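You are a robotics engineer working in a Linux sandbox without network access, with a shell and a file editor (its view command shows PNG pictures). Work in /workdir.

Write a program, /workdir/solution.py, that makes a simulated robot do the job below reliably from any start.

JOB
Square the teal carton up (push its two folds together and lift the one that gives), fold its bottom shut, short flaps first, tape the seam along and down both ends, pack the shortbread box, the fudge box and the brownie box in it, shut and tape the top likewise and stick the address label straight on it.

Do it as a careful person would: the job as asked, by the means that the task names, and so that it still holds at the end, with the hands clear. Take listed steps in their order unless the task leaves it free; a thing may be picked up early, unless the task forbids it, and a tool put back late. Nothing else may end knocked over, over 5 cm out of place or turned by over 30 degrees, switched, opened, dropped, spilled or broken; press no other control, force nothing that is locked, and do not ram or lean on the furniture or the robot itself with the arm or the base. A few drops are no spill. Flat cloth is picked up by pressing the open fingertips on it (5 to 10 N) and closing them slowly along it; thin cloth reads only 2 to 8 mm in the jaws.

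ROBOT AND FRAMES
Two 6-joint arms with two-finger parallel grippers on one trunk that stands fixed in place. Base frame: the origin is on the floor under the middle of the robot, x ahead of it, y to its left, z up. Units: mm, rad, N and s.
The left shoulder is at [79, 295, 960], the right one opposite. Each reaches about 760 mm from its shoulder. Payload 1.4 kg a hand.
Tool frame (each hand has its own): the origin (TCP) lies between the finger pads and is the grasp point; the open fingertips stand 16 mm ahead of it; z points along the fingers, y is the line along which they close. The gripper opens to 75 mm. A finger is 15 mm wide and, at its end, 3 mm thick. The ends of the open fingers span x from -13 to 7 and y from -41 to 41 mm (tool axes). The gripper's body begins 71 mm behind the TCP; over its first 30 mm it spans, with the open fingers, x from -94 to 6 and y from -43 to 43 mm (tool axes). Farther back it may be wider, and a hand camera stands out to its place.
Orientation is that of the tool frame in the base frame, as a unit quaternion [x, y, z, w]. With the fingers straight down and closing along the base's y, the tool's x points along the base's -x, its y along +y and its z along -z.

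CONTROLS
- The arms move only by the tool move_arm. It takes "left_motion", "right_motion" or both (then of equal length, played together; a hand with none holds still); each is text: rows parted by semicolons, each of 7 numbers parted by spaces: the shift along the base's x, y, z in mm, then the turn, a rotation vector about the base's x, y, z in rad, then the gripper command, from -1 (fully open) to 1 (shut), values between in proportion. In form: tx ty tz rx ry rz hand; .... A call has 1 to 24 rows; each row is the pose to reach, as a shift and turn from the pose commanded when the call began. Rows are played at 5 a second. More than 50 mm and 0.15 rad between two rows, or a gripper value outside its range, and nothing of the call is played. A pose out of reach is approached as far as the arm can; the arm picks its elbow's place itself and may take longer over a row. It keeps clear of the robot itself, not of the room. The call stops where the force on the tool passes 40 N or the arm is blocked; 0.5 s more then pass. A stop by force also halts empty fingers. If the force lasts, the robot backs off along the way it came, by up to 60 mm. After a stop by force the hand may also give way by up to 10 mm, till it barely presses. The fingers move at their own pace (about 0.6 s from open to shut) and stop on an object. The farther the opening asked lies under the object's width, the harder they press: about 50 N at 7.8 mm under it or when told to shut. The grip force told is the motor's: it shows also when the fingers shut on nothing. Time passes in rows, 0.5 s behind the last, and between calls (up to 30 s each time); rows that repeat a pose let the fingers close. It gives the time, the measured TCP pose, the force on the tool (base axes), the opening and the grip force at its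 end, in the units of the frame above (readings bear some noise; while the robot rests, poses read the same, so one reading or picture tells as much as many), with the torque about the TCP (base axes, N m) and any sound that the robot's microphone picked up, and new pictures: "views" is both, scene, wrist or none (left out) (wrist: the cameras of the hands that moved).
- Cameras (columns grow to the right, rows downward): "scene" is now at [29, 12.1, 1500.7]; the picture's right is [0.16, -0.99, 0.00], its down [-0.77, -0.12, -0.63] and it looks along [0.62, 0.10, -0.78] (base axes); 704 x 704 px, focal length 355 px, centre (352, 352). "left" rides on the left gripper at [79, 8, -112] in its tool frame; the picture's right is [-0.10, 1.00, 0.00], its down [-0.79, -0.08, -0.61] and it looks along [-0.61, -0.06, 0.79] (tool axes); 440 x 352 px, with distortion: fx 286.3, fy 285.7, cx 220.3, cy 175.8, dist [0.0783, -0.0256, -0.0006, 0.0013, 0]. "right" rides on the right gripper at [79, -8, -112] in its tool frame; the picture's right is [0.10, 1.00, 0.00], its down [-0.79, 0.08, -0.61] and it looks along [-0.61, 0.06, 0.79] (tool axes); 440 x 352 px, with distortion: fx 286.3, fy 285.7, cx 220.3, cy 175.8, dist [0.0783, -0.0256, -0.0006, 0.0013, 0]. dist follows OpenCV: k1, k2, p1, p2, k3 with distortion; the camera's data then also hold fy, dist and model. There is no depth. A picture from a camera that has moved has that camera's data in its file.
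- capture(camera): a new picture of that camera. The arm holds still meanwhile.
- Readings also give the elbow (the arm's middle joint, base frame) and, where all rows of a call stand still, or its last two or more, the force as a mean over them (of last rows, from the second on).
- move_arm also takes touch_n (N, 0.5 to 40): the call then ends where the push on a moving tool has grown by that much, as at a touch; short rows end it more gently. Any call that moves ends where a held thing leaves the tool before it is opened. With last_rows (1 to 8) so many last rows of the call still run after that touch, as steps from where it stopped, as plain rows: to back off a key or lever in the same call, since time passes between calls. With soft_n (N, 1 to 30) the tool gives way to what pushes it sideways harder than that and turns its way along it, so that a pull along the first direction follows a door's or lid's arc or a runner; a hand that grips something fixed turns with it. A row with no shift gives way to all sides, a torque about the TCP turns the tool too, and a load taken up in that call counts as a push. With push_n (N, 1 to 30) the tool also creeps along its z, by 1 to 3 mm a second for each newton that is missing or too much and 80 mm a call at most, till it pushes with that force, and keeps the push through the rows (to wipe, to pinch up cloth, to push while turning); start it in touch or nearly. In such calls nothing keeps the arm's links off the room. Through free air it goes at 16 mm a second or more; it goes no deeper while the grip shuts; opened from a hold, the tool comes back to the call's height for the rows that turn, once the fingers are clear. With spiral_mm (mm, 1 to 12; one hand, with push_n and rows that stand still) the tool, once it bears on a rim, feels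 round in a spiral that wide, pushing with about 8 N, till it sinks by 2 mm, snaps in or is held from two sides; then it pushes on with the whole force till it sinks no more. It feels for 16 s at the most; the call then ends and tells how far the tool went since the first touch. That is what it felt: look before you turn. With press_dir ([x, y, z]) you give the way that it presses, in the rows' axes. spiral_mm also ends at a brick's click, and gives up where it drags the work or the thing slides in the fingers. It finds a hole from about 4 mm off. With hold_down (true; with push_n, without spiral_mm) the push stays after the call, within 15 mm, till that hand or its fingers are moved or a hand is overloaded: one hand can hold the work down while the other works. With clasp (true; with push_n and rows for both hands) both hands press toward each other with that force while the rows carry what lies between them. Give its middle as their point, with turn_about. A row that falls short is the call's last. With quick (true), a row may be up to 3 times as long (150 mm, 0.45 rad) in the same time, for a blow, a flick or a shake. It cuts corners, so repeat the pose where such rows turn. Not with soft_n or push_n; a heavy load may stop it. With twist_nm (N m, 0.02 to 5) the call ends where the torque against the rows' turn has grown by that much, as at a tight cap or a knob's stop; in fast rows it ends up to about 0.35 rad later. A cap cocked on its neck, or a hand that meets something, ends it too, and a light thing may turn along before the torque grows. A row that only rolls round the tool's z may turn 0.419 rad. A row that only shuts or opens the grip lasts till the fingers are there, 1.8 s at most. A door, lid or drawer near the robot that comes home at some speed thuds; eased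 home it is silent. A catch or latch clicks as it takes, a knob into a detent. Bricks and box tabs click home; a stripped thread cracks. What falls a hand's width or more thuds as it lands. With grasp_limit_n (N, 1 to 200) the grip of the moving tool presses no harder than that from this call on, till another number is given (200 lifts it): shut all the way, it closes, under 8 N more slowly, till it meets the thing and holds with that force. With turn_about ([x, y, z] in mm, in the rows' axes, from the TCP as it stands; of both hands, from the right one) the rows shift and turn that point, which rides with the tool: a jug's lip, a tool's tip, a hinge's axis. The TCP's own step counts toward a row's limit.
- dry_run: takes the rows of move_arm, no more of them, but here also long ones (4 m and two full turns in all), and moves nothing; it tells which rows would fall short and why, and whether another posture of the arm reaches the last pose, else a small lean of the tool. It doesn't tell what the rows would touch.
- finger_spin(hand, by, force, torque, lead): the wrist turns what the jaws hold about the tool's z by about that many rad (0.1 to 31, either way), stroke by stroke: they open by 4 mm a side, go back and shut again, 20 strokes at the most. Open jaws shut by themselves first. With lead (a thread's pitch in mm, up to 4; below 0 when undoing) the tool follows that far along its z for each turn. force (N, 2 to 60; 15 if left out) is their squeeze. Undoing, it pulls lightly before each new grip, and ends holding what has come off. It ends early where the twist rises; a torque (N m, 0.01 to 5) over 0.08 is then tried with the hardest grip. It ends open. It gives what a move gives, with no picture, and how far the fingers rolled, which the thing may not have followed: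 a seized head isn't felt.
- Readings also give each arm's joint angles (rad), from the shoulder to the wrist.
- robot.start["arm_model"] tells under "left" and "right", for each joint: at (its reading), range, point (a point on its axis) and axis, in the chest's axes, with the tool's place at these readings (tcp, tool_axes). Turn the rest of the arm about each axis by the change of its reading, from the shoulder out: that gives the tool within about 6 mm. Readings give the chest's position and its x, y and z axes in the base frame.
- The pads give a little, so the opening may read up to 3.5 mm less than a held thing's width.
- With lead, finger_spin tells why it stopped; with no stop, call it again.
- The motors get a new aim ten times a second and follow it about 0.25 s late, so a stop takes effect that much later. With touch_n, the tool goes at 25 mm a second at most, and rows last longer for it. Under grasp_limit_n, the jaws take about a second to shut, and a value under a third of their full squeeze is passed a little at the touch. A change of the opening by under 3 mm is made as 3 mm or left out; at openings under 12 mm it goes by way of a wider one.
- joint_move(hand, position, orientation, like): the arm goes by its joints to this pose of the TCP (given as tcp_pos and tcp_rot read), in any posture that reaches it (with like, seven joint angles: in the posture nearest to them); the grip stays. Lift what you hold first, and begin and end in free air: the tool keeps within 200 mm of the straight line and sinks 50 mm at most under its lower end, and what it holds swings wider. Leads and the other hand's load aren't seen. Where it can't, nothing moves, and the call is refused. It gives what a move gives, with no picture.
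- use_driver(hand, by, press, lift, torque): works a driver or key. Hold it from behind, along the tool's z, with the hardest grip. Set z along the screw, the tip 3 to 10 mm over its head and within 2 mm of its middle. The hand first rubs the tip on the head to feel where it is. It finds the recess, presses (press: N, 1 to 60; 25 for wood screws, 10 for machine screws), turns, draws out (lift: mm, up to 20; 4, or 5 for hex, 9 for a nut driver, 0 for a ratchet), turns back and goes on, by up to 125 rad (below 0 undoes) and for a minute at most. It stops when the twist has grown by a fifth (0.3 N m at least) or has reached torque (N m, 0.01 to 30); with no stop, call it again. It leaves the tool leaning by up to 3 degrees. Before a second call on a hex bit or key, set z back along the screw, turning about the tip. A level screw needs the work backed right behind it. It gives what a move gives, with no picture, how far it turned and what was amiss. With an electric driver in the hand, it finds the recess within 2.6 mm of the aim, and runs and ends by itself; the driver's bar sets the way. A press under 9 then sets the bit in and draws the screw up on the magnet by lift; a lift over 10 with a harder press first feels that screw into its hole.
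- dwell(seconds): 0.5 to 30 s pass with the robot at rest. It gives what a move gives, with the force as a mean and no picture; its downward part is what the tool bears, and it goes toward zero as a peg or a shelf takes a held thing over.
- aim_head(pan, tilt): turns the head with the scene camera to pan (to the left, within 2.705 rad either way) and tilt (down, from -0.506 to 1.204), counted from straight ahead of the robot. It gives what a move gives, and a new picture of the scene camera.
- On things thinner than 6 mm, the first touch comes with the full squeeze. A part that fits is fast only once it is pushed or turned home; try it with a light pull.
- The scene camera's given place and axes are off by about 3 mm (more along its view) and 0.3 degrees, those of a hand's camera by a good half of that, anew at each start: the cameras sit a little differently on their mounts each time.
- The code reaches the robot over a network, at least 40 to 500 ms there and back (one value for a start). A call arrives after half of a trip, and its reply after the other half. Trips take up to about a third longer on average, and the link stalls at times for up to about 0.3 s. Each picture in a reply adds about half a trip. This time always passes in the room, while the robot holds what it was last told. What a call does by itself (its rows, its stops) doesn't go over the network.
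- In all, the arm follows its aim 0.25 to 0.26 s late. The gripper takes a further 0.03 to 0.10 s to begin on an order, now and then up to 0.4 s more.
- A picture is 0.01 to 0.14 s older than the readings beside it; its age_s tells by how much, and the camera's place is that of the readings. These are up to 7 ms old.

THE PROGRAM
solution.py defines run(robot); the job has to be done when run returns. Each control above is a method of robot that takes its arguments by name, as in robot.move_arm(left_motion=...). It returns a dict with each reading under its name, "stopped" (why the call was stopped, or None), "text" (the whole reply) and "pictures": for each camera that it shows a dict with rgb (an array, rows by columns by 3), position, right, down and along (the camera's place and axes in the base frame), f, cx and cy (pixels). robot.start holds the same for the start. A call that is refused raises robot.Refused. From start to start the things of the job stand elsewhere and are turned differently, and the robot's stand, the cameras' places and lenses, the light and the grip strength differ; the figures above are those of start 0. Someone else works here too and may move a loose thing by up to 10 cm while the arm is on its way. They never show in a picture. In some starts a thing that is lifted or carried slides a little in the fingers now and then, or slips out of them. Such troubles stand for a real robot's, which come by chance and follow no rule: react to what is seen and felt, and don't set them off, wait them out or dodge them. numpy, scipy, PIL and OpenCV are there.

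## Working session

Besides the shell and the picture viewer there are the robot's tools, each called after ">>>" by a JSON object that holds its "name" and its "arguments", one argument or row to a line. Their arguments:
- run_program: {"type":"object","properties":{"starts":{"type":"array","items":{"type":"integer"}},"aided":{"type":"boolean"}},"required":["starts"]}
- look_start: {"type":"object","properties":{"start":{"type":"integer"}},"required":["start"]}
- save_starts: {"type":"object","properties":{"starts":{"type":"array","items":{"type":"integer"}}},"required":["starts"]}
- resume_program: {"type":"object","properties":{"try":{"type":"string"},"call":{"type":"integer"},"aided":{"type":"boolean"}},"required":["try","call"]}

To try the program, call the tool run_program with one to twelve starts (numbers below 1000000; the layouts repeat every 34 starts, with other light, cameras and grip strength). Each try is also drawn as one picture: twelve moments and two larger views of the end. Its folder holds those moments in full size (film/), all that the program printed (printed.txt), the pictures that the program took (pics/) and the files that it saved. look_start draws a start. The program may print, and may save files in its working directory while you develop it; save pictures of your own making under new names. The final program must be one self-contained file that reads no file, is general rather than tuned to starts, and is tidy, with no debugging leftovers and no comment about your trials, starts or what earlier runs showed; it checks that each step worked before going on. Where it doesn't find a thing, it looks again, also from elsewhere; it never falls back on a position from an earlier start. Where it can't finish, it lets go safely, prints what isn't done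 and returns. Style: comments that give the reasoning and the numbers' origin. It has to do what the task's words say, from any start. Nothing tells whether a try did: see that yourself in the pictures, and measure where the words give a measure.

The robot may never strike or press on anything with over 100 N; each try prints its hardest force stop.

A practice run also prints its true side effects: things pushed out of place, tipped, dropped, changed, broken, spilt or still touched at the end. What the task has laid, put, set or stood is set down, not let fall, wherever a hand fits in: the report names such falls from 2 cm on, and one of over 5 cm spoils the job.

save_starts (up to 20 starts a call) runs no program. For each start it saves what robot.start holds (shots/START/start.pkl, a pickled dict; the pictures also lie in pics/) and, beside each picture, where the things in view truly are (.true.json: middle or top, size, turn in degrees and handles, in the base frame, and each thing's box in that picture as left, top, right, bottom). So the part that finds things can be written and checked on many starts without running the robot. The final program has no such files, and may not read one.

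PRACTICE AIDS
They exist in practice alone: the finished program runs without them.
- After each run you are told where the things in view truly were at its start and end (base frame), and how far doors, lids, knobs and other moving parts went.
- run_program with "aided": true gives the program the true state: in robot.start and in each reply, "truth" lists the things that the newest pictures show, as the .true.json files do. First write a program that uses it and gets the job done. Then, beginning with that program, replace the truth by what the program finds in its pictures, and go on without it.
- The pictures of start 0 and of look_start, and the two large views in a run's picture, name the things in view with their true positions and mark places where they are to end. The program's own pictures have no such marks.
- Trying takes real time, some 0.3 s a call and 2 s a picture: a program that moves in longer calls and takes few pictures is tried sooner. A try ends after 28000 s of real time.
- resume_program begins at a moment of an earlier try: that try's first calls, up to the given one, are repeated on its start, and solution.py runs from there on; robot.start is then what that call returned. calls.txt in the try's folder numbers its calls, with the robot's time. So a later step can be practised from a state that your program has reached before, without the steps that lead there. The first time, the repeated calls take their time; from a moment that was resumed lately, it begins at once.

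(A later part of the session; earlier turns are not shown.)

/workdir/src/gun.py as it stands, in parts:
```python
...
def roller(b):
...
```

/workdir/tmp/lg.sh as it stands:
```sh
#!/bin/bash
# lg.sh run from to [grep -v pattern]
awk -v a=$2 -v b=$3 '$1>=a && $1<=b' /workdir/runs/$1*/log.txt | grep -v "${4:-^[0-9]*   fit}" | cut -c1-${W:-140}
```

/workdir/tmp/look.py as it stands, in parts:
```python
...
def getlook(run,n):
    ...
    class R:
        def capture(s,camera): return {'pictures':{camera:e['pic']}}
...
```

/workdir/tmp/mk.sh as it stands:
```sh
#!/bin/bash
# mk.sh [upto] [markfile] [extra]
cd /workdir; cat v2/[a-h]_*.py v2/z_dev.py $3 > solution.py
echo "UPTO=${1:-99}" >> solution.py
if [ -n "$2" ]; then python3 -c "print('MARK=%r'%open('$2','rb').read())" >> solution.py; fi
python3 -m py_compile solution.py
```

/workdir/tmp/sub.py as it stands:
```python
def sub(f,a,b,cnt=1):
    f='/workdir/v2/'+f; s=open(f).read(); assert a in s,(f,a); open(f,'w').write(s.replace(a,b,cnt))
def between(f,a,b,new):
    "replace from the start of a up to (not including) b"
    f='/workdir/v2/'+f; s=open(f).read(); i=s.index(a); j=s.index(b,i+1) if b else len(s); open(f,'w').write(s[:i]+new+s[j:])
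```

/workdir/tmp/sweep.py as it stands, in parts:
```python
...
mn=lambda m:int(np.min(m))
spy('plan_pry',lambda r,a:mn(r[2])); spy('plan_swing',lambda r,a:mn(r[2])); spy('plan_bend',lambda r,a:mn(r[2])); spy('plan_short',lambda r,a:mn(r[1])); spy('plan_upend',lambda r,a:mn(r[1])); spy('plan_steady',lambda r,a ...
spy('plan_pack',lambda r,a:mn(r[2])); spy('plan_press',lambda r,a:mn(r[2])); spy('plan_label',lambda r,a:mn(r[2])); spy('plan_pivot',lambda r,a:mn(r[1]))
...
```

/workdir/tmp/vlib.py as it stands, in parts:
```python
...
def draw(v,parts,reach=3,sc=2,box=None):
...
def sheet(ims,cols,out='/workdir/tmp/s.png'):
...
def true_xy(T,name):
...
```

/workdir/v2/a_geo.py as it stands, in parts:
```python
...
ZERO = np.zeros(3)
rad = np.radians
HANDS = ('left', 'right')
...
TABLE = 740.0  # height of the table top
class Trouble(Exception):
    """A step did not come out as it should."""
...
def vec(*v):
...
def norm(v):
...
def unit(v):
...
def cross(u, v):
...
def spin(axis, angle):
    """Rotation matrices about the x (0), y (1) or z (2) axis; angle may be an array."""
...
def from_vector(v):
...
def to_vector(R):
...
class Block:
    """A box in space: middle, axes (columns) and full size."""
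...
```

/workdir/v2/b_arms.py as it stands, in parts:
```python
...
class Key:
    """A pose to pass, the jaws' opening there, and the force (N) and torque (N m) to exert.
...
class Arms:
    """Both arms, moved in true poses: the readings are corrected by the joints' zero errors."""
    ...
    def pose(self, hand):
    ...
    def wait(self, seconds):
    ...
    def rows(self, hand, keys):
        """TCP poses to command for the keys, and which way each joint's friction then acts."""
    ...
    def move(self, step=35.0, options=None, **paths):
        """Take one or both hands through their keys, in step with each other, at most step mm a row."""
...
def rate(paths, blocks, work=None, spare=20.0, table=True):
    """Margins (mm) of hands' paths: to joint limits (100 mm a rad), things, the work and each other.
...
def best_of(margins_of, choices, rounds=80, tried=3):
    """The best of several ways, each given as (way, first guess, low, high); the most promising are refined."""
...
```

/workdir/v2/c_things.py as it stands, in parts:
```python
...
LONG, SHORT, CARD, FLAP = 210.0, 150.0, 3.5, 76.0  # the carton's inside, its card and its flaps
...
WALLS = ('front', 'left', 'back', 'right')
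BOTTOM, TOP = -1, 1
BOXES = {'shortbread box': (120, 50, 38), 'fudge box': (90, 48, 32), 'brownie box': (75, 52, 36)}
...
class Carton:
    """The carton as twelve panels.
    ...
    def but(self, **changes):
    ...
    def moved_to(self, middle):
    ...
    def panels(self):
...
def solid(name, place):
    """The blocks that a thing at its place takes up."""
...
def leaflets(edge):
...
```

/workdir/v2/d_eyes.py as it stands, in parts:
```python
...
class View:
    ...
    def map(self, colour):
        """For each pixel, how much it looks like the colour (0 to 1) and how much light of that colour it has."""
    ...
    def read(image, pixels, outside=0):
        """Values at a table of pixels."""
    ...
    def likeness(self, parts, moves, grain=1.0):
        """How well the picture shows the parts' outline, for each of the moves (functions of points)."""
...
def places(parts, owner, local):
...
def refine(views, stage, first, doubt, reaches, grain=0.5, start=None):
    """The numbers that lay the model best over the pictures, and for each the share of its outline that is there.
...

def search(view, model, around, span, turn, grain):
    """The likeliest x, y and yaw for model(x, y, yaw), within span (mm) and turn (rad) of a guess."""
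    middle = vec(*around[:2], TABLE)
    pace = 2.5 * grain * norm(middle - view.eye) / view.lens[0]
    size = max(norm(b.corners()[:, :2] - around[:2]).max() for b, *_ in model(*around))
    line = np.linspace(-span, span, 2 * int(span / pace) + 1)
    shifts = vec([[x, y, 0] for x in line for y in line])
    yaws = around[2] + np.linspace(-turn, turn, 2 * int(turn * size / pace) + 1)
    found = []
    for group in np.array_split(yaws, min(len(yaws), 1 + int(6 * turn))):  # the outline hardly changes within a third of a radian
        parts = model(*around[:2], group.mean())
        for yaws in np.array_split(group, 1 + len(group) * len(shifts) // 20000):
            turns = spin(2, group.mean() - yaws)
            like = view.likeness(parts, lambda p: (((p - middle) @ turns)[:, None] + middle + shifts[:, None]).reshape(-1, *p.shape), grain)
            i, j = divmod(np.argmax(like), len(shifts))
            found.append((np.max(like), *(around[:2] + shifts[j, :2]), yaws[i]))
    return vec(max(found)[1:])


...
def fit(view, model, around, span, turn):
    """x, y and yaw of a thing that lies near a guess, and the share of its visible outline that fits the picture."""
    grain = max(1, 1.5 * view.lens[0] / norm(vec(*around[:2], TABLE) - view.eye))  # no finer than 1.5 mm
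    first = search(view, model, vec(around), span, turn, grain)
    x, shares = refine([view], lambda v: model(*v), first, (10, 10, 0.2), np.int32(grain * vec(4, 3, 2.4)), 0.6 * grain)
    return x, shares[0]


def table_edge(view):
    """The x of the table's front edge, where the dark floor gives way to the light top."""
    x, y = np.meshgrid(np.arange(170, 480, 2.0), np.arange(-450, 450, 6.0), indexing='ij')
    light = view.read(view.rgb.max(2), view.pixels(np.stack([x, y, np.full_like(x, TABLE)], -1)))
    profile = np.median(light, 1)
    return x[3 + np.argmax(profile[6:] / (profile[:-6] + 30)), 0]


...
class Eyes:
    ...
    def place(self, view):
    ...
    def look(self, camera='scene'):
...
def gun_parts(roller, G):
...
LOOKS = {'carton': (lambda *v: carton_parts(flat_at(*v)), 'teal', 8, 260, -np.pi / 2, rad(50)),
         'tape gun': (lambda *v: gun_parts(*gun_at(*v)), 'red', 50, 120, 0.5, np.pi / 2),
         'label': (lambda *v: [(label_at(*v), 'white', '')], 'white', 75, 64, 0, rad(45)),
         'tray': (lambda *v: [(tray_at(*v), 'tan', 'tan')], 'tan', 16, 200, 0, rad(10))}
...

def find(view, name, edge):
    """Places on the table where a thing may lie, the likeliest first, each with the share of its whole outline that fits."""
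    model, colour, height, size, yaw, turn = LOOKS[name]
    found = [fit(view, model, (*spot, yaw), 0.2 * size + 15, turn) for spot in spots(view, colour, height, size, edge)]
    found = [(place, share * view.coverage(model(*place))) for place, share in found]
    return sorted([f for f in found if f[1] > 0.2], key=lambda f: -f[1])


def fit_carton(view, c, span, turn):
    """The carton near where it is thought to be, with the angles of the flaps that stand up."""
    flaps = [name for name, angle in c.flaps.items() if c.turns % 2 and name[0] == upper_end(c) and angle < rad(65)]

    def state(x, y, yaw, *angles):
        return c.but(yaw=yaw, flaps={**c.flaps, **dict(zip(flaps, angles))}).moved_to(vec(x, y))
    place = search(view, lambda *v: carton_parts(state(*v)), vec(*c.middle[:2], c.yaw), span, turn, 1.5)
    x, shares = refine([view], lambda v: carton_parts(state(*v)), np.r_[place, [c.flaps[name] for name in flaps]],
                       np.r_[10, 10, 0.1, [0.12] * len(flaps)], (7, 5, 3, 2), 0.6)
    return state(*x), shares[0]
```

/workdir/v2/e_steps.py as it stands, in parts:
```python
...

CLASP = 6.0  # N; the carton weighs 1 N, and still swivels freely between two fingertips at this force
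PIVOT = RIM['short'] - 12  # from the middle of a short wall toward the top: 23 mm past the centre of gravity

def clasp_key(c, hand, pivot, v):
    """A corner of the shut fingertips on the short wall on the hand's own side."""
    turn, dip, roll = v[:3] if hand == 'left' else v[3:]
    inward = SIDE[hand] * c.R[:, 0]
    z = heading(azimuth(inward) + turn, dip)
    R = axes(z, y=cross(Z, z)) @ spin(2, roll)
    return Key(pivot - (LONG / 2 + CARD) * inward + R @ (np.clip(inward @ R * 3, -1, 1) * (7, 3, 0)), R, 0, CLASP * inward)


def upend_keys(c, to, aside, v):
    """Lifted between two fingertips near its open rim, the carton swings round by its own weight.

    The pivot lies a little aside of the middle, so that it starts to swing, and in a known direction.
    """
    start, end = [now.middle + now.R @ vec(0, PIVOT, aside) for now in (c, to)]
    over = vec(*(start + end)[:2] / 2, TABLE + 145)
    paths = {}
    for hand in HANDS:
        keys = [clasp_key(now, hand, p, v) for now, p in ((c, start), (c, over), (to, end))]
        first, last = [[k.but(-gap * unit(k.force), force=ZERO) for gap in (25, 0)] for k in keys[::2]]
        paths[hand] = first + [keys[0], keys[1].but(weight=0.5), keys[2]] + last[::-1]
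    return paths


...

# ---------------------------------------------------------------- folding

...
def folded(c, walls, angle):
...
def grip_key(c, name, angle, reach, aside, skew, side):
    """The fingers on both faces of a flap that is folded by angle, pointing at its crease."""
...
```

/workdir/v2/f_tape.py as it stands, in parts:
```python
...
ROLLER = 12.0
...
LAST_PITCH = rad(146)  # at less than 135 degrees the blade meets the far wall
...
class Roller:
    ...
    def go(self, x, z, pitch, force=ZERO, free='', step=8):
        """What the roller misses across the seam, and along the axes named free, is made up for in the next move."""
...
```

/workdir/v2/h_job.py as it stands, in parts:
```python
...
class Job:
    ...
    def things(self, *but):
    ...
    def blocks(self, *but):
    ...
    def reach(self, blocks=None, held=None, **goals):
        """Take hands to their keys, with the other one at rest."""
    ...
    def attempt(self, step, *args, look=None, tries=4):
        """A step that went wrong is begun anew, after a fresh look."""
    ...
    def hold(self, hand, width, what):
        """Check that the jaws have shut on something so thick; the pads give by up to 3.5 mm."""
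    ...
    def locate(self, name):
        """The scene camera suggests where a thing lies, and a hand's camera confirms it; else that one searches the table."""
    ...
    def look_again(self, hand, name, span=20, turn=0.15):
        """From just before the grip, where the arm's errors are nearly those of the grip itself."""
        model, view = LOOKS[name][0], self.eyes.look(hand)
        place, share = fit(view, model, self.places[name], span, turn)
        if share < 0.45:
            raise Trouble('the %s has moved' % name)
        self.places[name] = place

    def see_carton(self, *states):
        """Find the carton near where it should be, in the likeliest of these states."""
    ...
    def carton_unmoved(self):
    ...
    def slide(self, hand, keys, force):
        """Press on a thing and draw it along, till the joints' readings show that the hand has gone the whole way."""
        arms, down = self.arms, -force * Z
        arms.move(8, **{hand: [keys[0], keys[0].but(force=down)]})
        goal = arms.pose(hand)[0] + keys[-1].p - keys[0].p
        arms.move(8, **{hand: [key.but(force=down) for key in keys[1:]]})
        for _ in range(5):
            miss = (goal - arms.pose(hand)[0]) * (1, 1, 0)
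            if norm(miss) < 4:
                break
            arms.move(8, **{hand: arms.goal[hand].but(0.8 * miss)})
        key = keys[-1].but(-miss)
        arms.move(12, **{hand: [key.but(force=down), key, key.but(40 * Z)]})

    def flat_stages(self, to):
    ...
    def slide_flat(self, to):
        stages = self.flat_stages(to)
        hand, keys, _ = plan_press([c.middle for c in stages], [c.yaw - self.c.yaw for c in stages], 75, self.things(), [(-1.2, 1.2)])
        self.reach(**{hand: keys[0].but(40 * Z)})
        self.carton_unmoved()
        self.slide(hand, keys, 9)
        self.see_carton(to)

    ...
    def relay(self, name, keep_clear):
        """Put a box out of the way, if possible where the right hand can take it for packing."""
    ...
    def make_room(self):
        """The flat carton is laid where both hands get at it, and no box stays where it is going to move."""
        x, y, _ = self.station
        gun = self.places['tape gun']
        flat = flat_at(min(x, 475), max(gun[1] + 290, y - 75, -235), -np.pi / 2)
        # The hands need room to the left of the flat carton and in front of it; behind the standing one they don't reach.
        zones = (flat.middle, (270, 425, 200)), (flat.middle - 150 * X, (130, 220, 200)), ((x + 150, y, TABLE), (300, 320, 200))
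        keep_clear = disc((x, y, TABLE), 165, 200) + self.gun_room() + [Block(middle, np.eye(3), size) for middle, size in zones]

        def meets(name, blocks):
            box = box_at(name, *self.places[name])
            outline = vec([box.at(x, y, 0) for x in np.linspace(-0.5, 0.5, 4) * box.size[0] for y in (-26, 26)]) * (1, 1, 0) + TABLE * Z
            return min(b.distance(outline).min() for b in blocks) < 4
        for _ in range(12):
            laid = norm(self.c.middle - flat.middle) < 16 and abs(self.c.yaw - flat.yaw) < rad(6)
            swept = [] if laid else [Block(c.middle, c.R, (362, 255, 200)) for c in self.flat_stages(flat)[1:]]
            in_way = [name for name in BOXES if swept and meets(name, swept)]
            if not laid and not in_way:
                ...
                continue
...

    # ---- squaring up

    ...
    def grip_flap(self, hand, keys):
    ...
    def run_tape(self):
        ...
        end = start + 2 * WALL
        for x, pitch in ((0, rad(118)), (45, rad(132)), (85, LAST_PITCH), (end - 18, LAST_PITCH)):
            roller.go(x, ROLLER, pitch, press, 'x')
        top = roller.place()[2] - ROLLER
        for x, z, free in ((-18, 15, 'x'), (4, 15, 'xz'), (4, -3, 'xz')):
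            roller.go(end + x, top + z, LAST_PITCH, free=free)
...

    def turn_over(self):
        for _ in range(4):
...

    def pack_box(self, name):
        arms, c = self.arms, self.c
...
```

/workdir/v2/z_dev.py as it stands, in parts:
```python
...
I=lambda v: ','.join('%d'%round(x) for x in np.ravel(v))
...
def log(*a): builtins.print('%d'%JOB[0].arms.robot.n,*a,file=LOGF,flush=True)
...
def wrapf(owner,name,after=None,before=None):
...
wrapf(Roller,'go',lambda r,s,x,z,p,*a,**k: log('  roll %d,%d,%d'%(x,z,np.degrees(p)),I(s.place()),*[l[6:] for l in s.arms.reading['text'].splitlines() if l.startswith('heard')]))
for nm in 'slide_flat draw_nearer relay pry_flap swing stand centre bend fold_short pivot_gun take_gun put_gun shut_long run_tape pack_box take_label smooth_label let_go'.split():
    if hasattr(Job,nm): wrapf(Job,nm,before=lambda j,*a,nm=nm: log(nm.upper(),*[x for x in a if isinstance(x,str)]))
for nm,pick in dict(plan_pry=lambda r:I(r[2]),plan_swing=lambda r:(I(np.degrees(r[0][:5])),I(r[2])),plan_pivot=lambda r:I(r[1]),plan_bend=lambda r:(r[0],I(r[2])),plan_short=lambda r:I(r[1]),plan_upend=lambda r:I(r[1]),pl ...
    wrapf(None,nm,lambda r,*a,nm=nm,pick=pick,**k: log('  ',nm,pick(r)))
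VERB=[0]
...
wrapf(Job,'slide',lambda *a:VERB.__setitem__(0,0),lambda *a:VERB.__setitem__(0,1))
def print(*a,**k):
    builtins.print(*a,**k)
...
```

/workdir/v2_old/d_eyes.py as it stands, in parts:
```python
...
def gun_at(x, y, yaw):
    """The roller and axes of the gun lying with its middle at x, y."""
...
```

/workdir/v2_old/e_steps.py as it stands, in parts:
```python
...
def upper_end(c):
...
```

View /workdir/tmp/s.png

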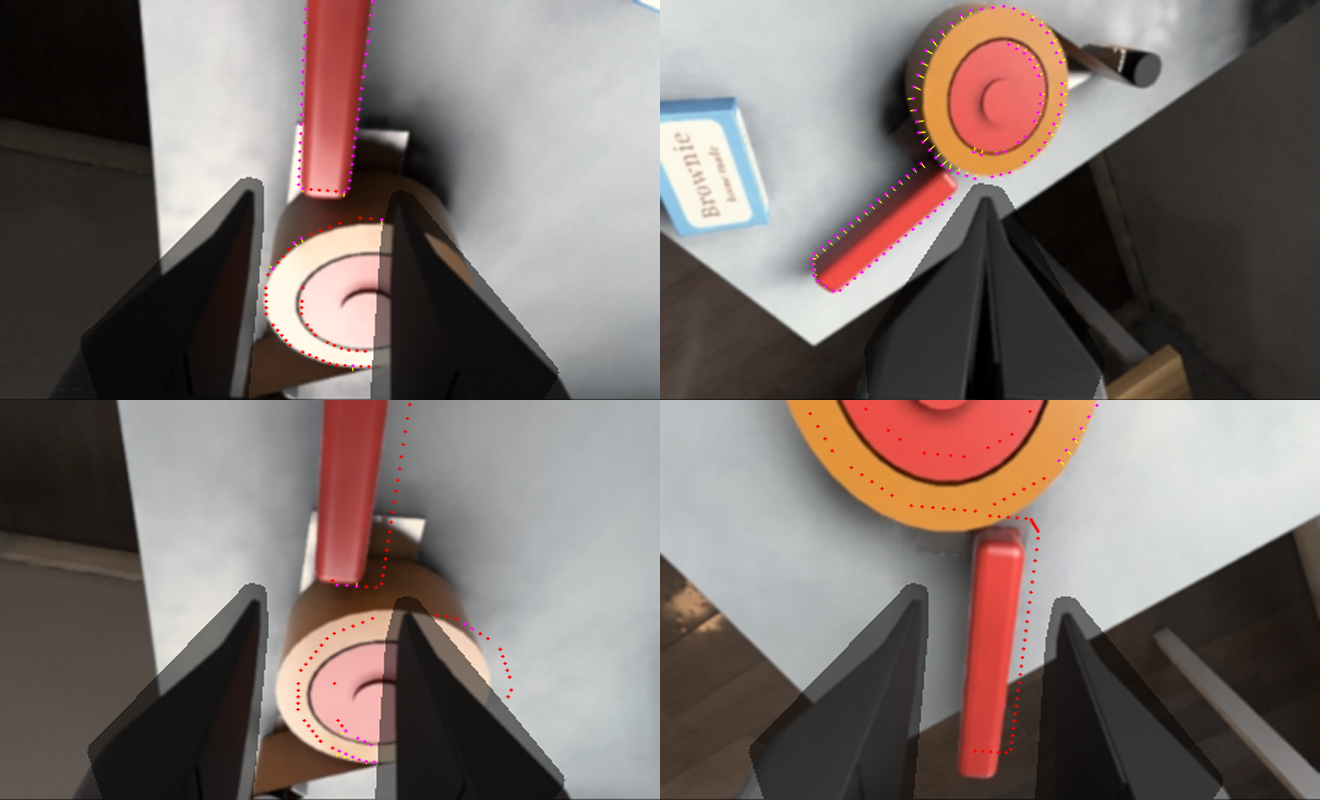

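```bash
cd /workdir; cat > tmp/t.py <<'EOF'
exec(open('/workdir/tmp/look.py').read())
ims=[]
m=LOOKS['fudge box'][0]
for n in (86,89):
    v,j,T=getlook('077_start8',n); p=vec(527,4,0)
    for q in (p,vec(551,25,rad(-91))):
        for g in (1,2): print(n,I(q),g,v.likeness(m(*q),lambda p:p[None],g),end=' ')
    print(fit(v,m,p,10,0.2),find(v,'fudge box',j.edge))
    b=None if n==89 else (250,260,400,380); sc=1.3 if n==89 else 3.5
    ims.append(draw(v,m(*p),3,sc,b)[:380]); v.rgb=np.dstack([v.map('pink')[0]*255]*3); ims.append(draw(v,m(*p),3,sc,b)[:380])
sheet(ims,2)
EOF
OMP_NUM_THREADS=1 python3 tmp/t.py
cat > tmp/p1.py <<'EOF'
def prelude(job):
    VERB[0]=1
    f=Arms.play
    def g(s,rows,o):
        n=len(next(iter(rows.values())))
        for i in range(0,n,6):
            f(s,{h:r[i:i+6] for h,r in rows.items()},o)
            if 302<s.robot.n<345: s.robot.capture(camera='scene'); log('   flaps',{k.split()[2][0]:round(t['now']) for k,t in TRUTH.items() if k.endswith('top flap')})
    Arms.play=g
EOF
tmp/mk.sh 6 runs/077_start24/mark_5.pkl tmp/p1.py
```

```text
86 527,4,0 1 [0.56] 86 527,4,0 2 [0.44] 86 551,25,-2 1 [0.07] 86 551,25,-2 2 [-0.05] (array([530.2 ,   2.69,  -0.01]), np.float64(0.9)) [(array([530.2 ,   2.44,  -0.02]), np.float64(0.9)), (array([ 459.46, -586.77,    0.12]), np.float64(0.3333333333333333)), (array([ 490.97, -574.92,    0.55]), np.float64(0.21428571428571427))]
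89 527,4,0 1 [0.58] 89 527,4,0 2 [0.58] 89 551,25,-2 1 [0.36] 89 551,25,-2 2 [0.33] (array([529.36,   3.65,  -0.02]), np.float64(1.0)) [(array([529.37,   3.66,  -0.02]), np.float64(0.9318181818181818)), (array([564.67, -21.97,  -1.24]), np.float64(0.30303030303030304))]
```

View /workdir/tmp/s.png

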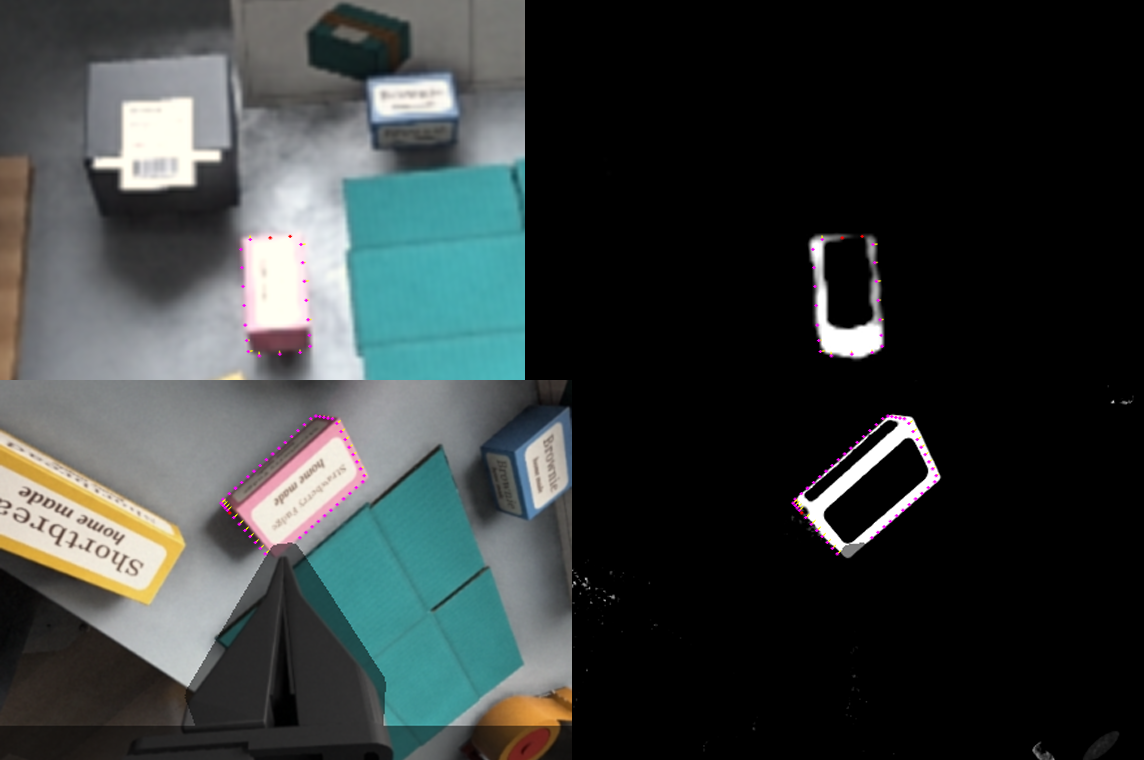

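>>> {"name": "resume_program", "arguments": {
  "try": "077_start24",
  "call": 300,
  "aided": true
}}

```text
start 24: the program ran to its end; ended at 819 s after 34 calls; force stops 0; side effects: oc carton front top is still touched; picture: runs/078_start24/film.png
truly, at the start (base frame, mm): teal carton middle [475.0, -55.0, 742.0], turned -90.0 degrees; shortbread box middle [335.0, 226.0, 759.0], turned 105.0 degrees; teal carton inside top [430.0, -55.0, 818.0], turned -90.0 degrees; fudge box middle [483.0, 241.0, 756.0], turned 157.0 degrees; brownie box middle [641.0, -105.0, 758.0], turned -86.0 degrees; address label middle [593.0, 195.0, 815.0], turned -90.0 degrees; teal carton back bottom flap middle [386.0, -205.0, 751.0], turned to 0.0 degrees (shut 90.0, open 0.0); teal carton front bottom flap middle [386.0, -55.0, 742.0], turned to 0.0 degrees (shut 90.0, open 0.0); teal carton left bottom flap middle [390.0, -25.0, 748.0], turned to 0.0 degrees (shut 90.0, open 0.0); teal carton back wall middle [475.0, -205.0, 751.0], turned to 178.0 degrees (shut 90.0, open 0.0); swirl lollipop middle [448.0, 408.0, 779.0], turned -90.0 degrees; peppermint stick middle [401.0, 408.0, 772.0], turned 0.0 degrees; teal carton left wall middle [475.0, -25.0, 748.0], turned to 2.0 degrees (shut 90.0, open 0.0); teal carton back top flap middle [564.0, -205.0, 751.0], turned to 0.0 degrees (shut 90.0, open 0.0); green-dotted tree biscuit middle [555.0, 386.0, 783.0], turned 0.0 degrees; label feeder middle [631.0, 195.0, 777.0], turned -90.0 degrees
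truly, at the end (base frame, mm): teal carton middle [223.0, -94.0, 786.0], turned 57.0 degrees; shortbread box middle [335.0, 226.0, 759.0], turned 105.0 degrees; fudge box middle [483.0, 241.0, 756.0], turned 157.0 degrees; brownie box middle [450.0, 154.0, 758.0], turned -78.0 degrees; address label middle [593.0, 195.0, 815.0], turned -90.0 degrees; teal carton left top flap middle [222.0, -226.0, 872.0], turned to -0.2 degrees (shut 90.0, open 0.0); peppermint stick middle [401.0, 408.0, 772.0], turned 0.0 degrees; swirl lollipop middle [448.0, 408.0, 779.0], turned -90.0 degrees; red tape gun middle [449.0, -439.0, 769.0], turned 51.0 degrees; teal carton left wall middle [229.0, -226.0, 787.0], turned to 90.1 degrees (shut 90.0, open 0.0)
truly, parts that move: teal carton back bottom flap turns from 90 (shut) to 0 (open) degrees: 0 at the start, -57.2 to 90.3 on the way, 90.2 at the end; teal carton front bottom flap turns from 90 (shut) to 0 (open) degrees: 0 at the start, -3.9 to 90.4 on the way, 90.3 at the end; teal carton left bottom flap turns from 90 (shut) to 0 (open) degrees: 0 at the start, 0 to 144.7 on the way, 90 at the end; teal carton back wall turns from 90 (shut) to 0 (open) degrees: 178 at the start, 45 to 178 on the way, 89.9 at the end; teal carton left wall turns from 90 (shut) to 0 (open) degrees: 2 at the start, 2 to 135 on the way, 90.1 at the end; teal carton back top flap turns from 90 (shut) to 0 (open) degrees: 0 at the start, -9 to 1.2 on the way, 0.2 at the end; teal carton left top flap turns from 90 (shut) to 0 (open) degrees: 0 at the start, -0.2 to 0.4 on the way, -0.2 at the end; teal carton front top flap turns from 90 (shut) to 0 (open) degrees: 0 at the start, 0 to 2.8 on the way, 0.3 at the end
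TROUBLE Trouble('the carton does not look as it should') [('turn_over', 2183), ('see_carton', 1744)]
```

```bash
cd /workdir; W=100 tmp/lg.sh 078 300 340 XXX | head -40; ls runs/078_start24/pics | grep -c scene.png; python3 tmp/crop.py 078 170 170 330 300 1 4 1:13
```

```text
300 ===== 5 turn the carton over 780.1
300    plan_upend 53,65,82,27,87,31,36,90,13,94,142,33
304    flaps {'l': 0, 'r': 0}
306    flaps {'l': 0, 'r': 0, 'b': 1}
306       left goal 404,-31,836 miss 1,-1,6 0,0,0 F 0,0,0 w 0.0
306       right goal 582,-218,833 miss 1,-1,7 1,0,0 F 0,0,0 w 0.0
307   carton 12 0.89 499,-119 y-45 t1 s90 f90,90,90,90 true 505,-114 y-46 t1 s90 f90,90,90,90
309    flaps {'r': 0, 'l': 0, 'b': 1}
311    flaps {'r': 0, 'l': 0, 'b': 1}
311       left goal 421,-49,836 miss -4,6,-12 2,2,1 F 4,-4,0 w 0.0
311       right goal 564,-200,833 miss 1,-7,-2 -1,-1,-1 F -4,4,0 w 0.0
313    flaps {'l': 0, 'r': 0, 'b': 1}
315    flaps {'r': 0, 'b': 0, 'f': 0}
315       left goal 427,-43,890 miss 10,4,8 -1,-2,2 F 4,-4,0 w 0.0
315       right goal 570,-195,887 miss -6,4,-4 0,2,0 F -4,4,0 w 0.0
318    flaps {'r': 0, 'b': 0, 'f': 0}
320    flaps {'r': 0, 'b': 0, 'f': 0}
320       left goal 432,-38,832 miss 16,-10,31 -4,-5,1 F 4,-4,0 w 0.0
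320       right goal 575,-189,829 miss -24,20,-1 3,6,2 F -4,4,0 w 0.0
322    flaps {'r': 0, 'b': 0, 'f': 0}
324    flaps {'r': 0, 'b': 0, 'f': 0}
324       left goal 415,-20,832 miss 1,-1,-1 0,1,0 F 0,0,0 w 0.0
324       right goal 593,-207,829 miss 0,-1,4 0,0,0 F 0,0,0 w 0.0
326    flaps {'r': 0, 'b': 0}
328    flaps {}
330    flaps {'l': 0}
332    flaps {'l': 0}
332       left goal 187,583,1025 miss -2,-1,0 0,0,0 F 0,0,0 w 0.0
332       right goal 187,-583,1025 miss 2,-2,-4 0,0,0 F 0,0,0 w 0.0
333   carton 30 0.04 502,-148 y-33 t3 s90 f-2,0,0,0 true 286,-138 y55 t3 s90 f-2,0,0,0
333   carton 30 0.11 490,-157 y-58 t0 s90 f90,90,90,90 true 224,-105 y112 t0 s90 f90,90,90,90
333   carton 30 0.03 533,-132 y-32 t2 s90 f90,90,90,90 true 224,-105 y-68 t2 s90 f90,90,90,90
333   carton 30 0.06 517,-143 y-57 t1 s90 f90,90,90,90 true 162,-140 y-53 t1 s90 f90,90,90,90
333   carton 140 0.20 343,-212 y-23 t3 s90 f0,0,3,0 true 286,-138 y55 t3 s90 f0,0,3,0
333   carton 140 0.22 344,-210 y-32 t0 s90 f90,90,90,90 true 224,-105 y112 t0 s90 f90,90,90,90
333   carton 140 0.22 384,-148 y-34 t2 s90 f90,90,90,90 true 224,-105 y-68 t2 s90 f90,90,90,90
333   carton 140 0.23 367,-173 y-33 t1 s90 f90,90,90,90 true 162,-140 y-53 t1 s90 f90,90,90,90
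333 PRINT TROUBLE Trouble('the carton does not look as it should') [('turn_over', 2183), ('see_carto
333 PRINT
18
```

View /workdir/tmp/s.png

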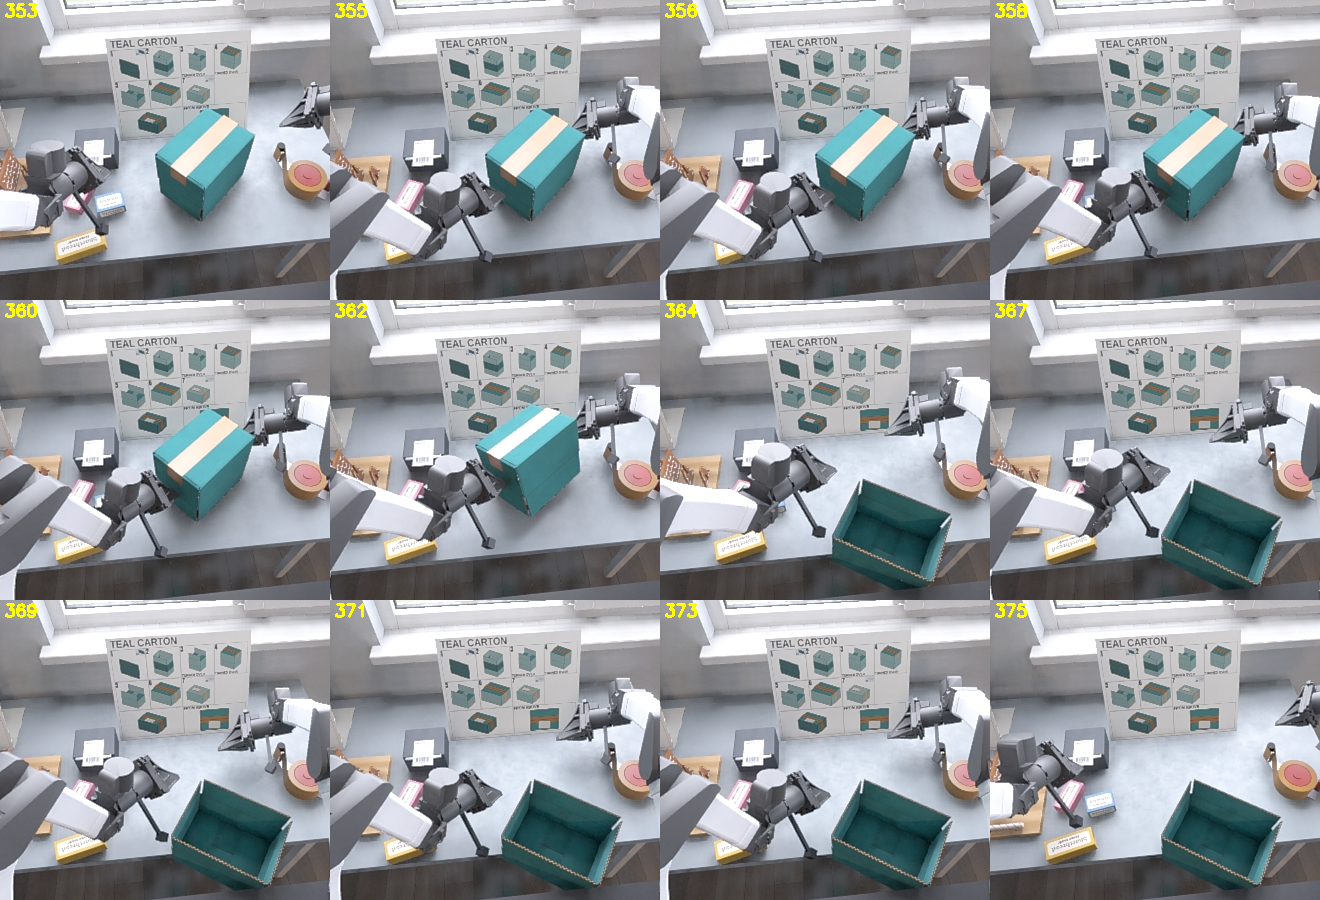

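```bash
cd /workdir; python3 - <<'EOF'
exec(open('tmp/sub.py').read())
between('e_steps.py',"CLASP = 6.0","def clasp_key","""CLASP = 7.0  # N; the carton weighs 1 N, and still swivels freely between two fingertips at this force
PIVOT = vec(0, 0, -50)  # where the short walls are clasped, from their middle in the carton's own axes


""")
between('e_steps.py',"def upend_keys","# ---------------------------------------------------------------- folding",'''def lay_down_keys(c, to, v):
    """Lifted between two fingertips near its front wall, the carton tilts onto its back wall by its own weight.

    The edge on which it tilts is 180 mm from the fingertips, and hardly leaves the table.
    """
    start, end = [now.middle + now.R @ PIVOT for now in (c, to)]
    over = vec(*(end - 30 * cross(Z, c.R[:, 0]))[:2], TABLE + 192)
    paths = {}
    for hand in HANDS:
        keys = [clasp_key(c, hand, p, v) for p in (start, over, end - 3 * Z)]
        first, last = [[k.but(-gap * unit(k.force), force=ZERO) for gap in (25, 0)] for k in keys[::2]]
        paths[hand] = first + [keys[0], keys[1].but(weight=0.5), keys[2]] + last[::-1]
    return paths


def plan_lay_down(c, to, things):
    # The ends of the carton sweep discs about the fingertips, which the hands keep off.
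    def margins(_, v):
        keys = {h: [k[i] for i in (0, 2, 3, 4, 6)] for h, k in lay_down_keys(c, to, v).items()}
        middles = (keys['left'][i].p / 2 + keys['right'][i].p / 2 for i in range(5))
        swept = [[Block(m, spin(2, c.yaw), (LONG + 2 * CARD, 300, 300))] for m in middles]
        slant = [abs(k[1].R[:, :2].T @ unit(k[1].force)).min() for k in keys.values()]
        return np.r_[rate(keys, things, swept.__getitem__, 30), 150 * min(slant)]
    firsts = [[0.3, 0.55, 0, -1.0, 0.65, roll] for roll in (0.4, 1.0, 1.6)]
    _, v, margin = best_of(margins, [(None, first, [-0.7, 0.2, -1.8, -1.4, 0.2, -1.8], [0.7, 1.0, 1.8, 0.3, 1.2, 1.8]) for first in firsts], 150)
    return lay_down_keys(c, to, v), margin


def upright_keys(c, to, name, v, side):
    """A lying carton is taken by a corner of its upper flap, turned just above the table and stood on it."""
    grip = grip_key(c, name, c.flaps[name], 42, *v, side)
    corners = np.vstack([b.corners() for b in c.blocks()]) - c.middle
    keys = []
    for part in np.linspace(0, 1, 7):
        turn = from_vector(part * to_vector(to.R @ c.R.T))
        middle = vec(*(c.middle + part * (to.middle - c.middle))[:2], TABLE + 14 - (corners @ turn[2]).min())
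        keys.append(Key(middle + turn @ (grip.p - c.middle), turn @ grip.R, weight=1.0, centre=(c.middle - grip.p) @ grip.R))
    first, last = grip.but(width=40), keys[-1].but(-14 * Z, weight=0, width=30)
    return [first.but(-60 * first.R[:, 2]), first, grip] + keys + [last.but(width=0, force=-1.5 * Z), last, last.but(-60 * last.R[:, 2])]


def plan_upright(c, to, things):
    name = upper_end(to), 'front' if c.turns == 2 else 'back'
    others = [[b for panel, b in now.panels().items() if panel != name] for now in (c, to)]

    def margins(way, v):
        keys = upright_keys(c, to, name, v, way[1])
        return np.r_[rate({way[0]: keys[:2] + keys[-2:]}, things, lambda i: others[i // 2], 30), rate({way[0]: keys[3:10:2]}, things)]
    ranges = [([aside * s, -skew * s], [min(20 * s, 84 * s), min(-0.2 * s, -1.3 * s)], [max(20 * s, 84 * s), max(-0.2 * s, -1.3 * s)])
              for s in (1, -1) for aside, skew in ((55, 0.5), (80, 0.9))]
    (hand, side), v, margin = best_of(margins, [((h, s), *r) for h in HANDS for s in (1, -1) for r in ranges], 50)
    return hand, upright_keys(c, to, name, v, side), margin, v


''')
between('h_job.py',"    def turn_over(self)","    def pack_box",'''    def see_tumbled(self):
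        self.see_carton(*[self.c.but(turns=(self.c.turns + more) % 4).moved_to(self.c.middle) for more in range(4)])

    def lay_down(self):
        c = self.c
        to = c.but(turns=2).moved_to(self.station + 25 * cross(Z, c.R[:, 0]))
        keys = plan_lay_down(c, to, self.things())[0]
        self.reach(**{hand: k[0] for hand, k in keys.items()})
        self.carton_unmoved()
        self.arms.move(8, **{hand: k[1:3] for hand, k in keys.items()})
        self.c = to
        self.arms.move(4, **{hand: k[3] for hand, k in keys.items()})
        self.arms.wait(1.5)
        self.arms.move(4, **{hand: k[4] for hand, k in keys.items()})
        self.arms.move(8, **{hand: k[5:] for hand, k in keys.items()})

    def stand_upright(self, turns):
        to = self.c.but(turns=turns, yaw=self.station[2]).moved_to(self.station)
        hand, keys, *_ = plan_upright(self.c, to, self.things())
        self.grip_flap(hand, keys)
        self.arms.move(15, **{hand: keys[3:10]})
        self.c = to
        self.hold(hand, CARD, 'flap')
        self.arms.move(6, **{hand: keys[10]})
        self.arms.move(15, **{hand: keys[11:12] * 2 + keys[12:]})

    def turn_over(self):
        def quarter_turn():
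            if self.c.turns == 1:
                self.lay_down()
            elif self.c.turns != 3:
                self.stand_upright(3)
            self.see_tumbled()
        for _ in range(6):
            self.attempt(quarter_turn, look=self.see_tumbled)
            if self.c.turns == 3:
                return
        raise Trouble('the carton did not turn over')

''')
# search: several candidates
between('d_eyes.py',"def search(view","    middle = vec(*around[:2], TABLE)",'''def search(view, model, around, span, turn, grain):
    """The likeliest x, y and yaw for model(x, y, yaw), within span (mm) and turn (rad) of a guess: one for each range of yaws."""
''')
sub('d_eyes.py',"""            i, j = divmod(np.argmax(like), len(shifts))
""","""            like = like - np.tile(0.02 * (norm(shifts) / span) ** 2, len(yaws))  # where the picture leaves it open, the guess holds
            i, j = divmod(np.argmax(like), len(shifts))
""")
sub('d_eyes.py',"    return vec(max(found)[1:])","    return vec(sorted(found, reverse=True))[:, 1:]")
between('d_eyes.py',"    first = search(view, model, vec(around)","def table_edge",'''    found = [refine([view], lambda v: model(*v), first, (10, 10, 0.2), np.int32(grain * vec(4, 3, 2.4)), 0.6 * grain)
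             for first in search(view, model, vec(around), span, turn, grain)[:4]]
    x, shares = max(found, key=lambda fitted: fitted[1][0])
    return x, shares[0]


''')
sub('d_eyes.py',"vec(*c.middle[:2], c.yaw), span, turn, 1.5)","vec(*c.middle[:2], c.yaw), span, turn, 1.5)[0]")
sub('d_eyes.py',"def find(view, name, edge):",'''def handle_parts(*place):
    """From close by only the gun's handle is to be trusted: the roll's face may mirror the light."""
    return gun_parts(*gun_at(*place))[:1]


def find(view, name, edge):''')
sub('h_job.py',"model, view = LOOKS[name][0], self.eyes.look(hand)","model, view = handle_parts if name == 'tape gun' else LOOKS[name][0], self.eyes.look(hand)")
# slide with force feedback
between('h_job.py',"        arms.move(8, **{hand: [key.but(force=down) for key in keys[1:]]})","        key = keys[-1].but(-miss)",'''        pull = 0.5 * force * unit(keys[-1].p - keys[0].p)  # card on the table rubs with about half of the load
        arms.move(8, **{hand: [key.but(force=down + pull) for key in keys[1:]]})
        for _ in range(4):
            miss = (goal - arms.pose(hand)[0]) * (1, 1, 0)
            if norm(miss) < 6 or miss @ pull < 0:
                break
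            pull = pull + 0.06 * miss + 0.6 * unit(miss)
            arms.move(8, **{hand: [keys[-1].but(force=down + pull)] * 2})
''')
sub('h_job.py',"self.slide(hand, keys, 9)","self.slide(hand, keys, 7)")
sub('h_job.py',"""        for x, pitch in ((0, rad(118)), (45, rad(132)), (85, LAST_PITCH), (end - 18, LAST_PITCH)):
            roller.go(x, ROLLER, pitch, press, 'x')
        top = roller.place()[2] - ROLLER
        for x, z, free in ((-18, 15, 'x'), (4, 15, 'xz'), (4, -3, 'xz')):""","""        for x, pitch in ((0, rad(118)), (40, rad(132)), (75, LAST_PITCH)):
            roller.go(x, ROLLER, pitch, press, 'x')
        top = roller.place()[2] - ROLLER
        roller.go(end - 24, ROLLER, LAST_PITCH, press)
        for x, z, free in ((-22, 15, 'x'), (4, 15, 'xz'), (4, -3, 'xz')):""")
# make_room: every round judges anew
between('h_job.py',"        for _ in range(12):\n            laid","    # ---- squaring up",'''        slides = 0
        for _ in range(14):
            # Pressed by two fingertips, the carton follows only roughly; after two tries, less will do.
            laid = norm(self.c.middle - flat.middle) < 16 + 7 * slides and abs(self.c.yaw - flat.yaw) < rad(7 + 3 * slides)
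            swept = [] if laid else [Block(c.middle, c.R, (362, 255, 200)) for c in self.flat_stages(flat)[1:]]
            in_way = [name for name in BOXES if swept and meets(name, swept)]
            if not laid and not in_way:
                self.attempt(self.slide_flat, flat)
                slides += 1
                continue
            name = next((name for name in in_way + list(BOXES) if meets(name, swept + keep_clear)), None)
            if not name:
                return
            self.attempt(lambda: meets(name, swept + keep_clear) and self.relay(name, swept + keep_clear), look=lambda: self.locate(name))
        raise Trouble('there is no room for the carton')

''')
sub('z_dev.py',"plan_upend=lambda r:I(r[1])","plan_lay_down=lambda r:I(r[1]),plan_upright=lambda r:(r[0],I(r[2]),r[3])")
sub('z_dev.py',"pry_flap swing stand","pry_flap swing lay_down stand_upright stand")
sub('z_dev.py',"def print(*a,**k):","wrapf(None,'short_state',lambda r,c,h,tip: log('     ',h[0],I([np.degrees(r[0]),r[1]]),I(JOB[0].arms.goal[h].force)))\ndef print(*a,**k):")
EOF
sed -i "s/spy('plan_upend',lambda r,a:mn(r\[1\]));/spy('plan_lay_down',lambda r,a:mn(r[1])); spy('plan_upright',lambda r,a:r[0][0]+str(mn(r[2]))+' '+I(r[3]*(1,57)));/" tmp/sweep.py
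cat > tmp/t.py <<'EOF'
exec(open('/workdir/tmp/look.py').read())
for r,n,name in (('077_start8',89,'fudge box'),('077_start24',87,'brownie box')):
    v,j,T=getlook(r,n); t=time.time(); print(fit(v,LOOKS[name][0],vec(530,2,0) if n==89 else j.places[name],30,np.pi/2),j.places.get(name),time.time()-t)
for r,n in (('077_start13',260),('077_start13',251),('077_start24',242),('077_start24',250)):
    v,j,T=getlook(r,n); print(j.places['tape gun'],fit(v,handle_parts,j.places['tape gun'],20,0.15),true_xy(T,'tape gun')[0])
for st in ((470,-130),(450,-160),(485,-185),(470,-80)):
    c=Carton(0,0,rad(-55),1,np.pi/2); c=folded(c,WALLS,np.pi/2).moved_to(vec(*st)+(15,5)); th=[leaflets(st[0]-260)]+solid('label',(st[0]+40,st[1]+205,0))+solid('tape gun',(st[0]-20,st[1]-300,1))
    to=c.but(turns=2).moved_to(vec(*st,0)+25*cross(Z,c.R[:,0])); print(I(plan_lay_down(c,to,th)[1]))
    for turns in (2,0):
        h,k,m,v=plan_upright(to.but(turns=turns).moved_to(to.middle),to.but(turns=3).moved_to(vec(*st)),th); print('  ',h,I(m),v)
EOF
OMP_NUM_THREADS=1 python3 tmp/t.py
```

```text
(array([529.39,   3.67,  -0.02]), np.float64(1.0)) None 0.09627628326416016
(array([447.37, 130.68,  -1.27]), np.float64(0.3424657534246575)) [448.   142.82  -1.4 ] 0.10114312171936035
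[ 417.5  -593.86    0.1 ] (array([ 443.29, -586.6 ,    0.14]), np.float64(0.6727272727272727)) [ 413.08 -592.26    0.12]
[ 411.41 -580.47    0.07] (array([ 436.75, -575.9 ,    0.09]), np.float64(0.7037037037037037)) [ 410.06 -578.47    0.09]
[ 506.17 -437.18    0.06] (array([ 510.54, -437.36,    0.07]), np.float64(1.0)) [ 510.06 -428.47    0.09]
[ 436.17 -437.18    0.89] (array([ 442.38, -439.37,    0.89]), np.float64(0.8604651162790697)) [ 452.48 -432.89    0.91]
40,57,74,31,86,34,39,109,19,88,142,32
   left 16,-19,115,55,125,27,3,129,116 [20.   -0.61]
   left 34,34,109,17,125,45,48,123,111 [-59.34   1.19]
45,36,77,32,86,34,39,107,18,89,143,32
   left 22,-19,115,46,125,33,-4,129,115 [20.   -0.71]
   left 33,34,115,17,125,43,48,129,111 [-60.68   1.15]
66,62,100,29,84,31,42,110,15,89,141,34
   left 38,-19,115,38,125,39,9,129,114 [20.   -0.81]
   left 40,34,115,17,125,48,48,129,111 [-60.68   1.15]
47,47,116,31,94,37,36,118,20,86,143,34
   left 15,-19,115,58,125,27,3,129,117 [20.   -0.57]
   left 28,34,93,14,125,39,48,107,112 [-43.19   1.29]
```

```bash
cd /workdir; cat > tmp/t.py <<'EOF'
exec(open('/workdir/tmp/look.py').read())
v,j,T=getlook('077_start24',87); sheet([draw(v,LOOKS['brownie box'][0](447,133,rad(-77)),3,1.5)[:400]],1)
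st=(470,-130)
c=Carton(0,0,rad(-55),2,np.pi/2); c=c.but(flaps={k:np.pi/2*(k[0]==BOTTOM) for k in c.flaps}); to=c.but(turns=3).moved_to(vec(*st))
for off in (25,60):
  c=c.moved_to(vec(*st,0)+off*cross(Z,c.R[:,0]))
  for h in HANDS:
    for s in (1,-1):
      for aside,skew in ((20,0.3),(50,0.6),(80,0.9),(81,1.2),(81,1.5)):
        for side in (1,-1):
          k=upright_keys(c,to,(TOP,'front'),[aside*s,-skew*s],side); m=[rate({h:[k[i]]},[])[:2] for i in (0,2,6,9)]
          if min(x[0] for x in m)>-5: print(off,h,aside*s,skew,side,I(k[2].p),I(100*k[2].R[:,2]),[I(x) for x in m])
EOF
OMP_NUM_THREADS=1 python3 tmp/t.py
```

```text
25 left 50 0.6 1 386,-128,895 100,1,0 ['13,-19', '25,-16', '85,76', '69,103']
25 left 80 0.9 1 369,-103,895 96,-29,0 ['8,-19', '17,-19', '104,92', '122,100']
60 left 50 0.6 1 415,-108,895 100,1,0 ['20,-19', '32,-2', '88,83', '69,103']
60 left 80 0.9 1 397,-83,895 96,-29,0 ['3,-19', '14,-16', '108,100', '122,100']
```

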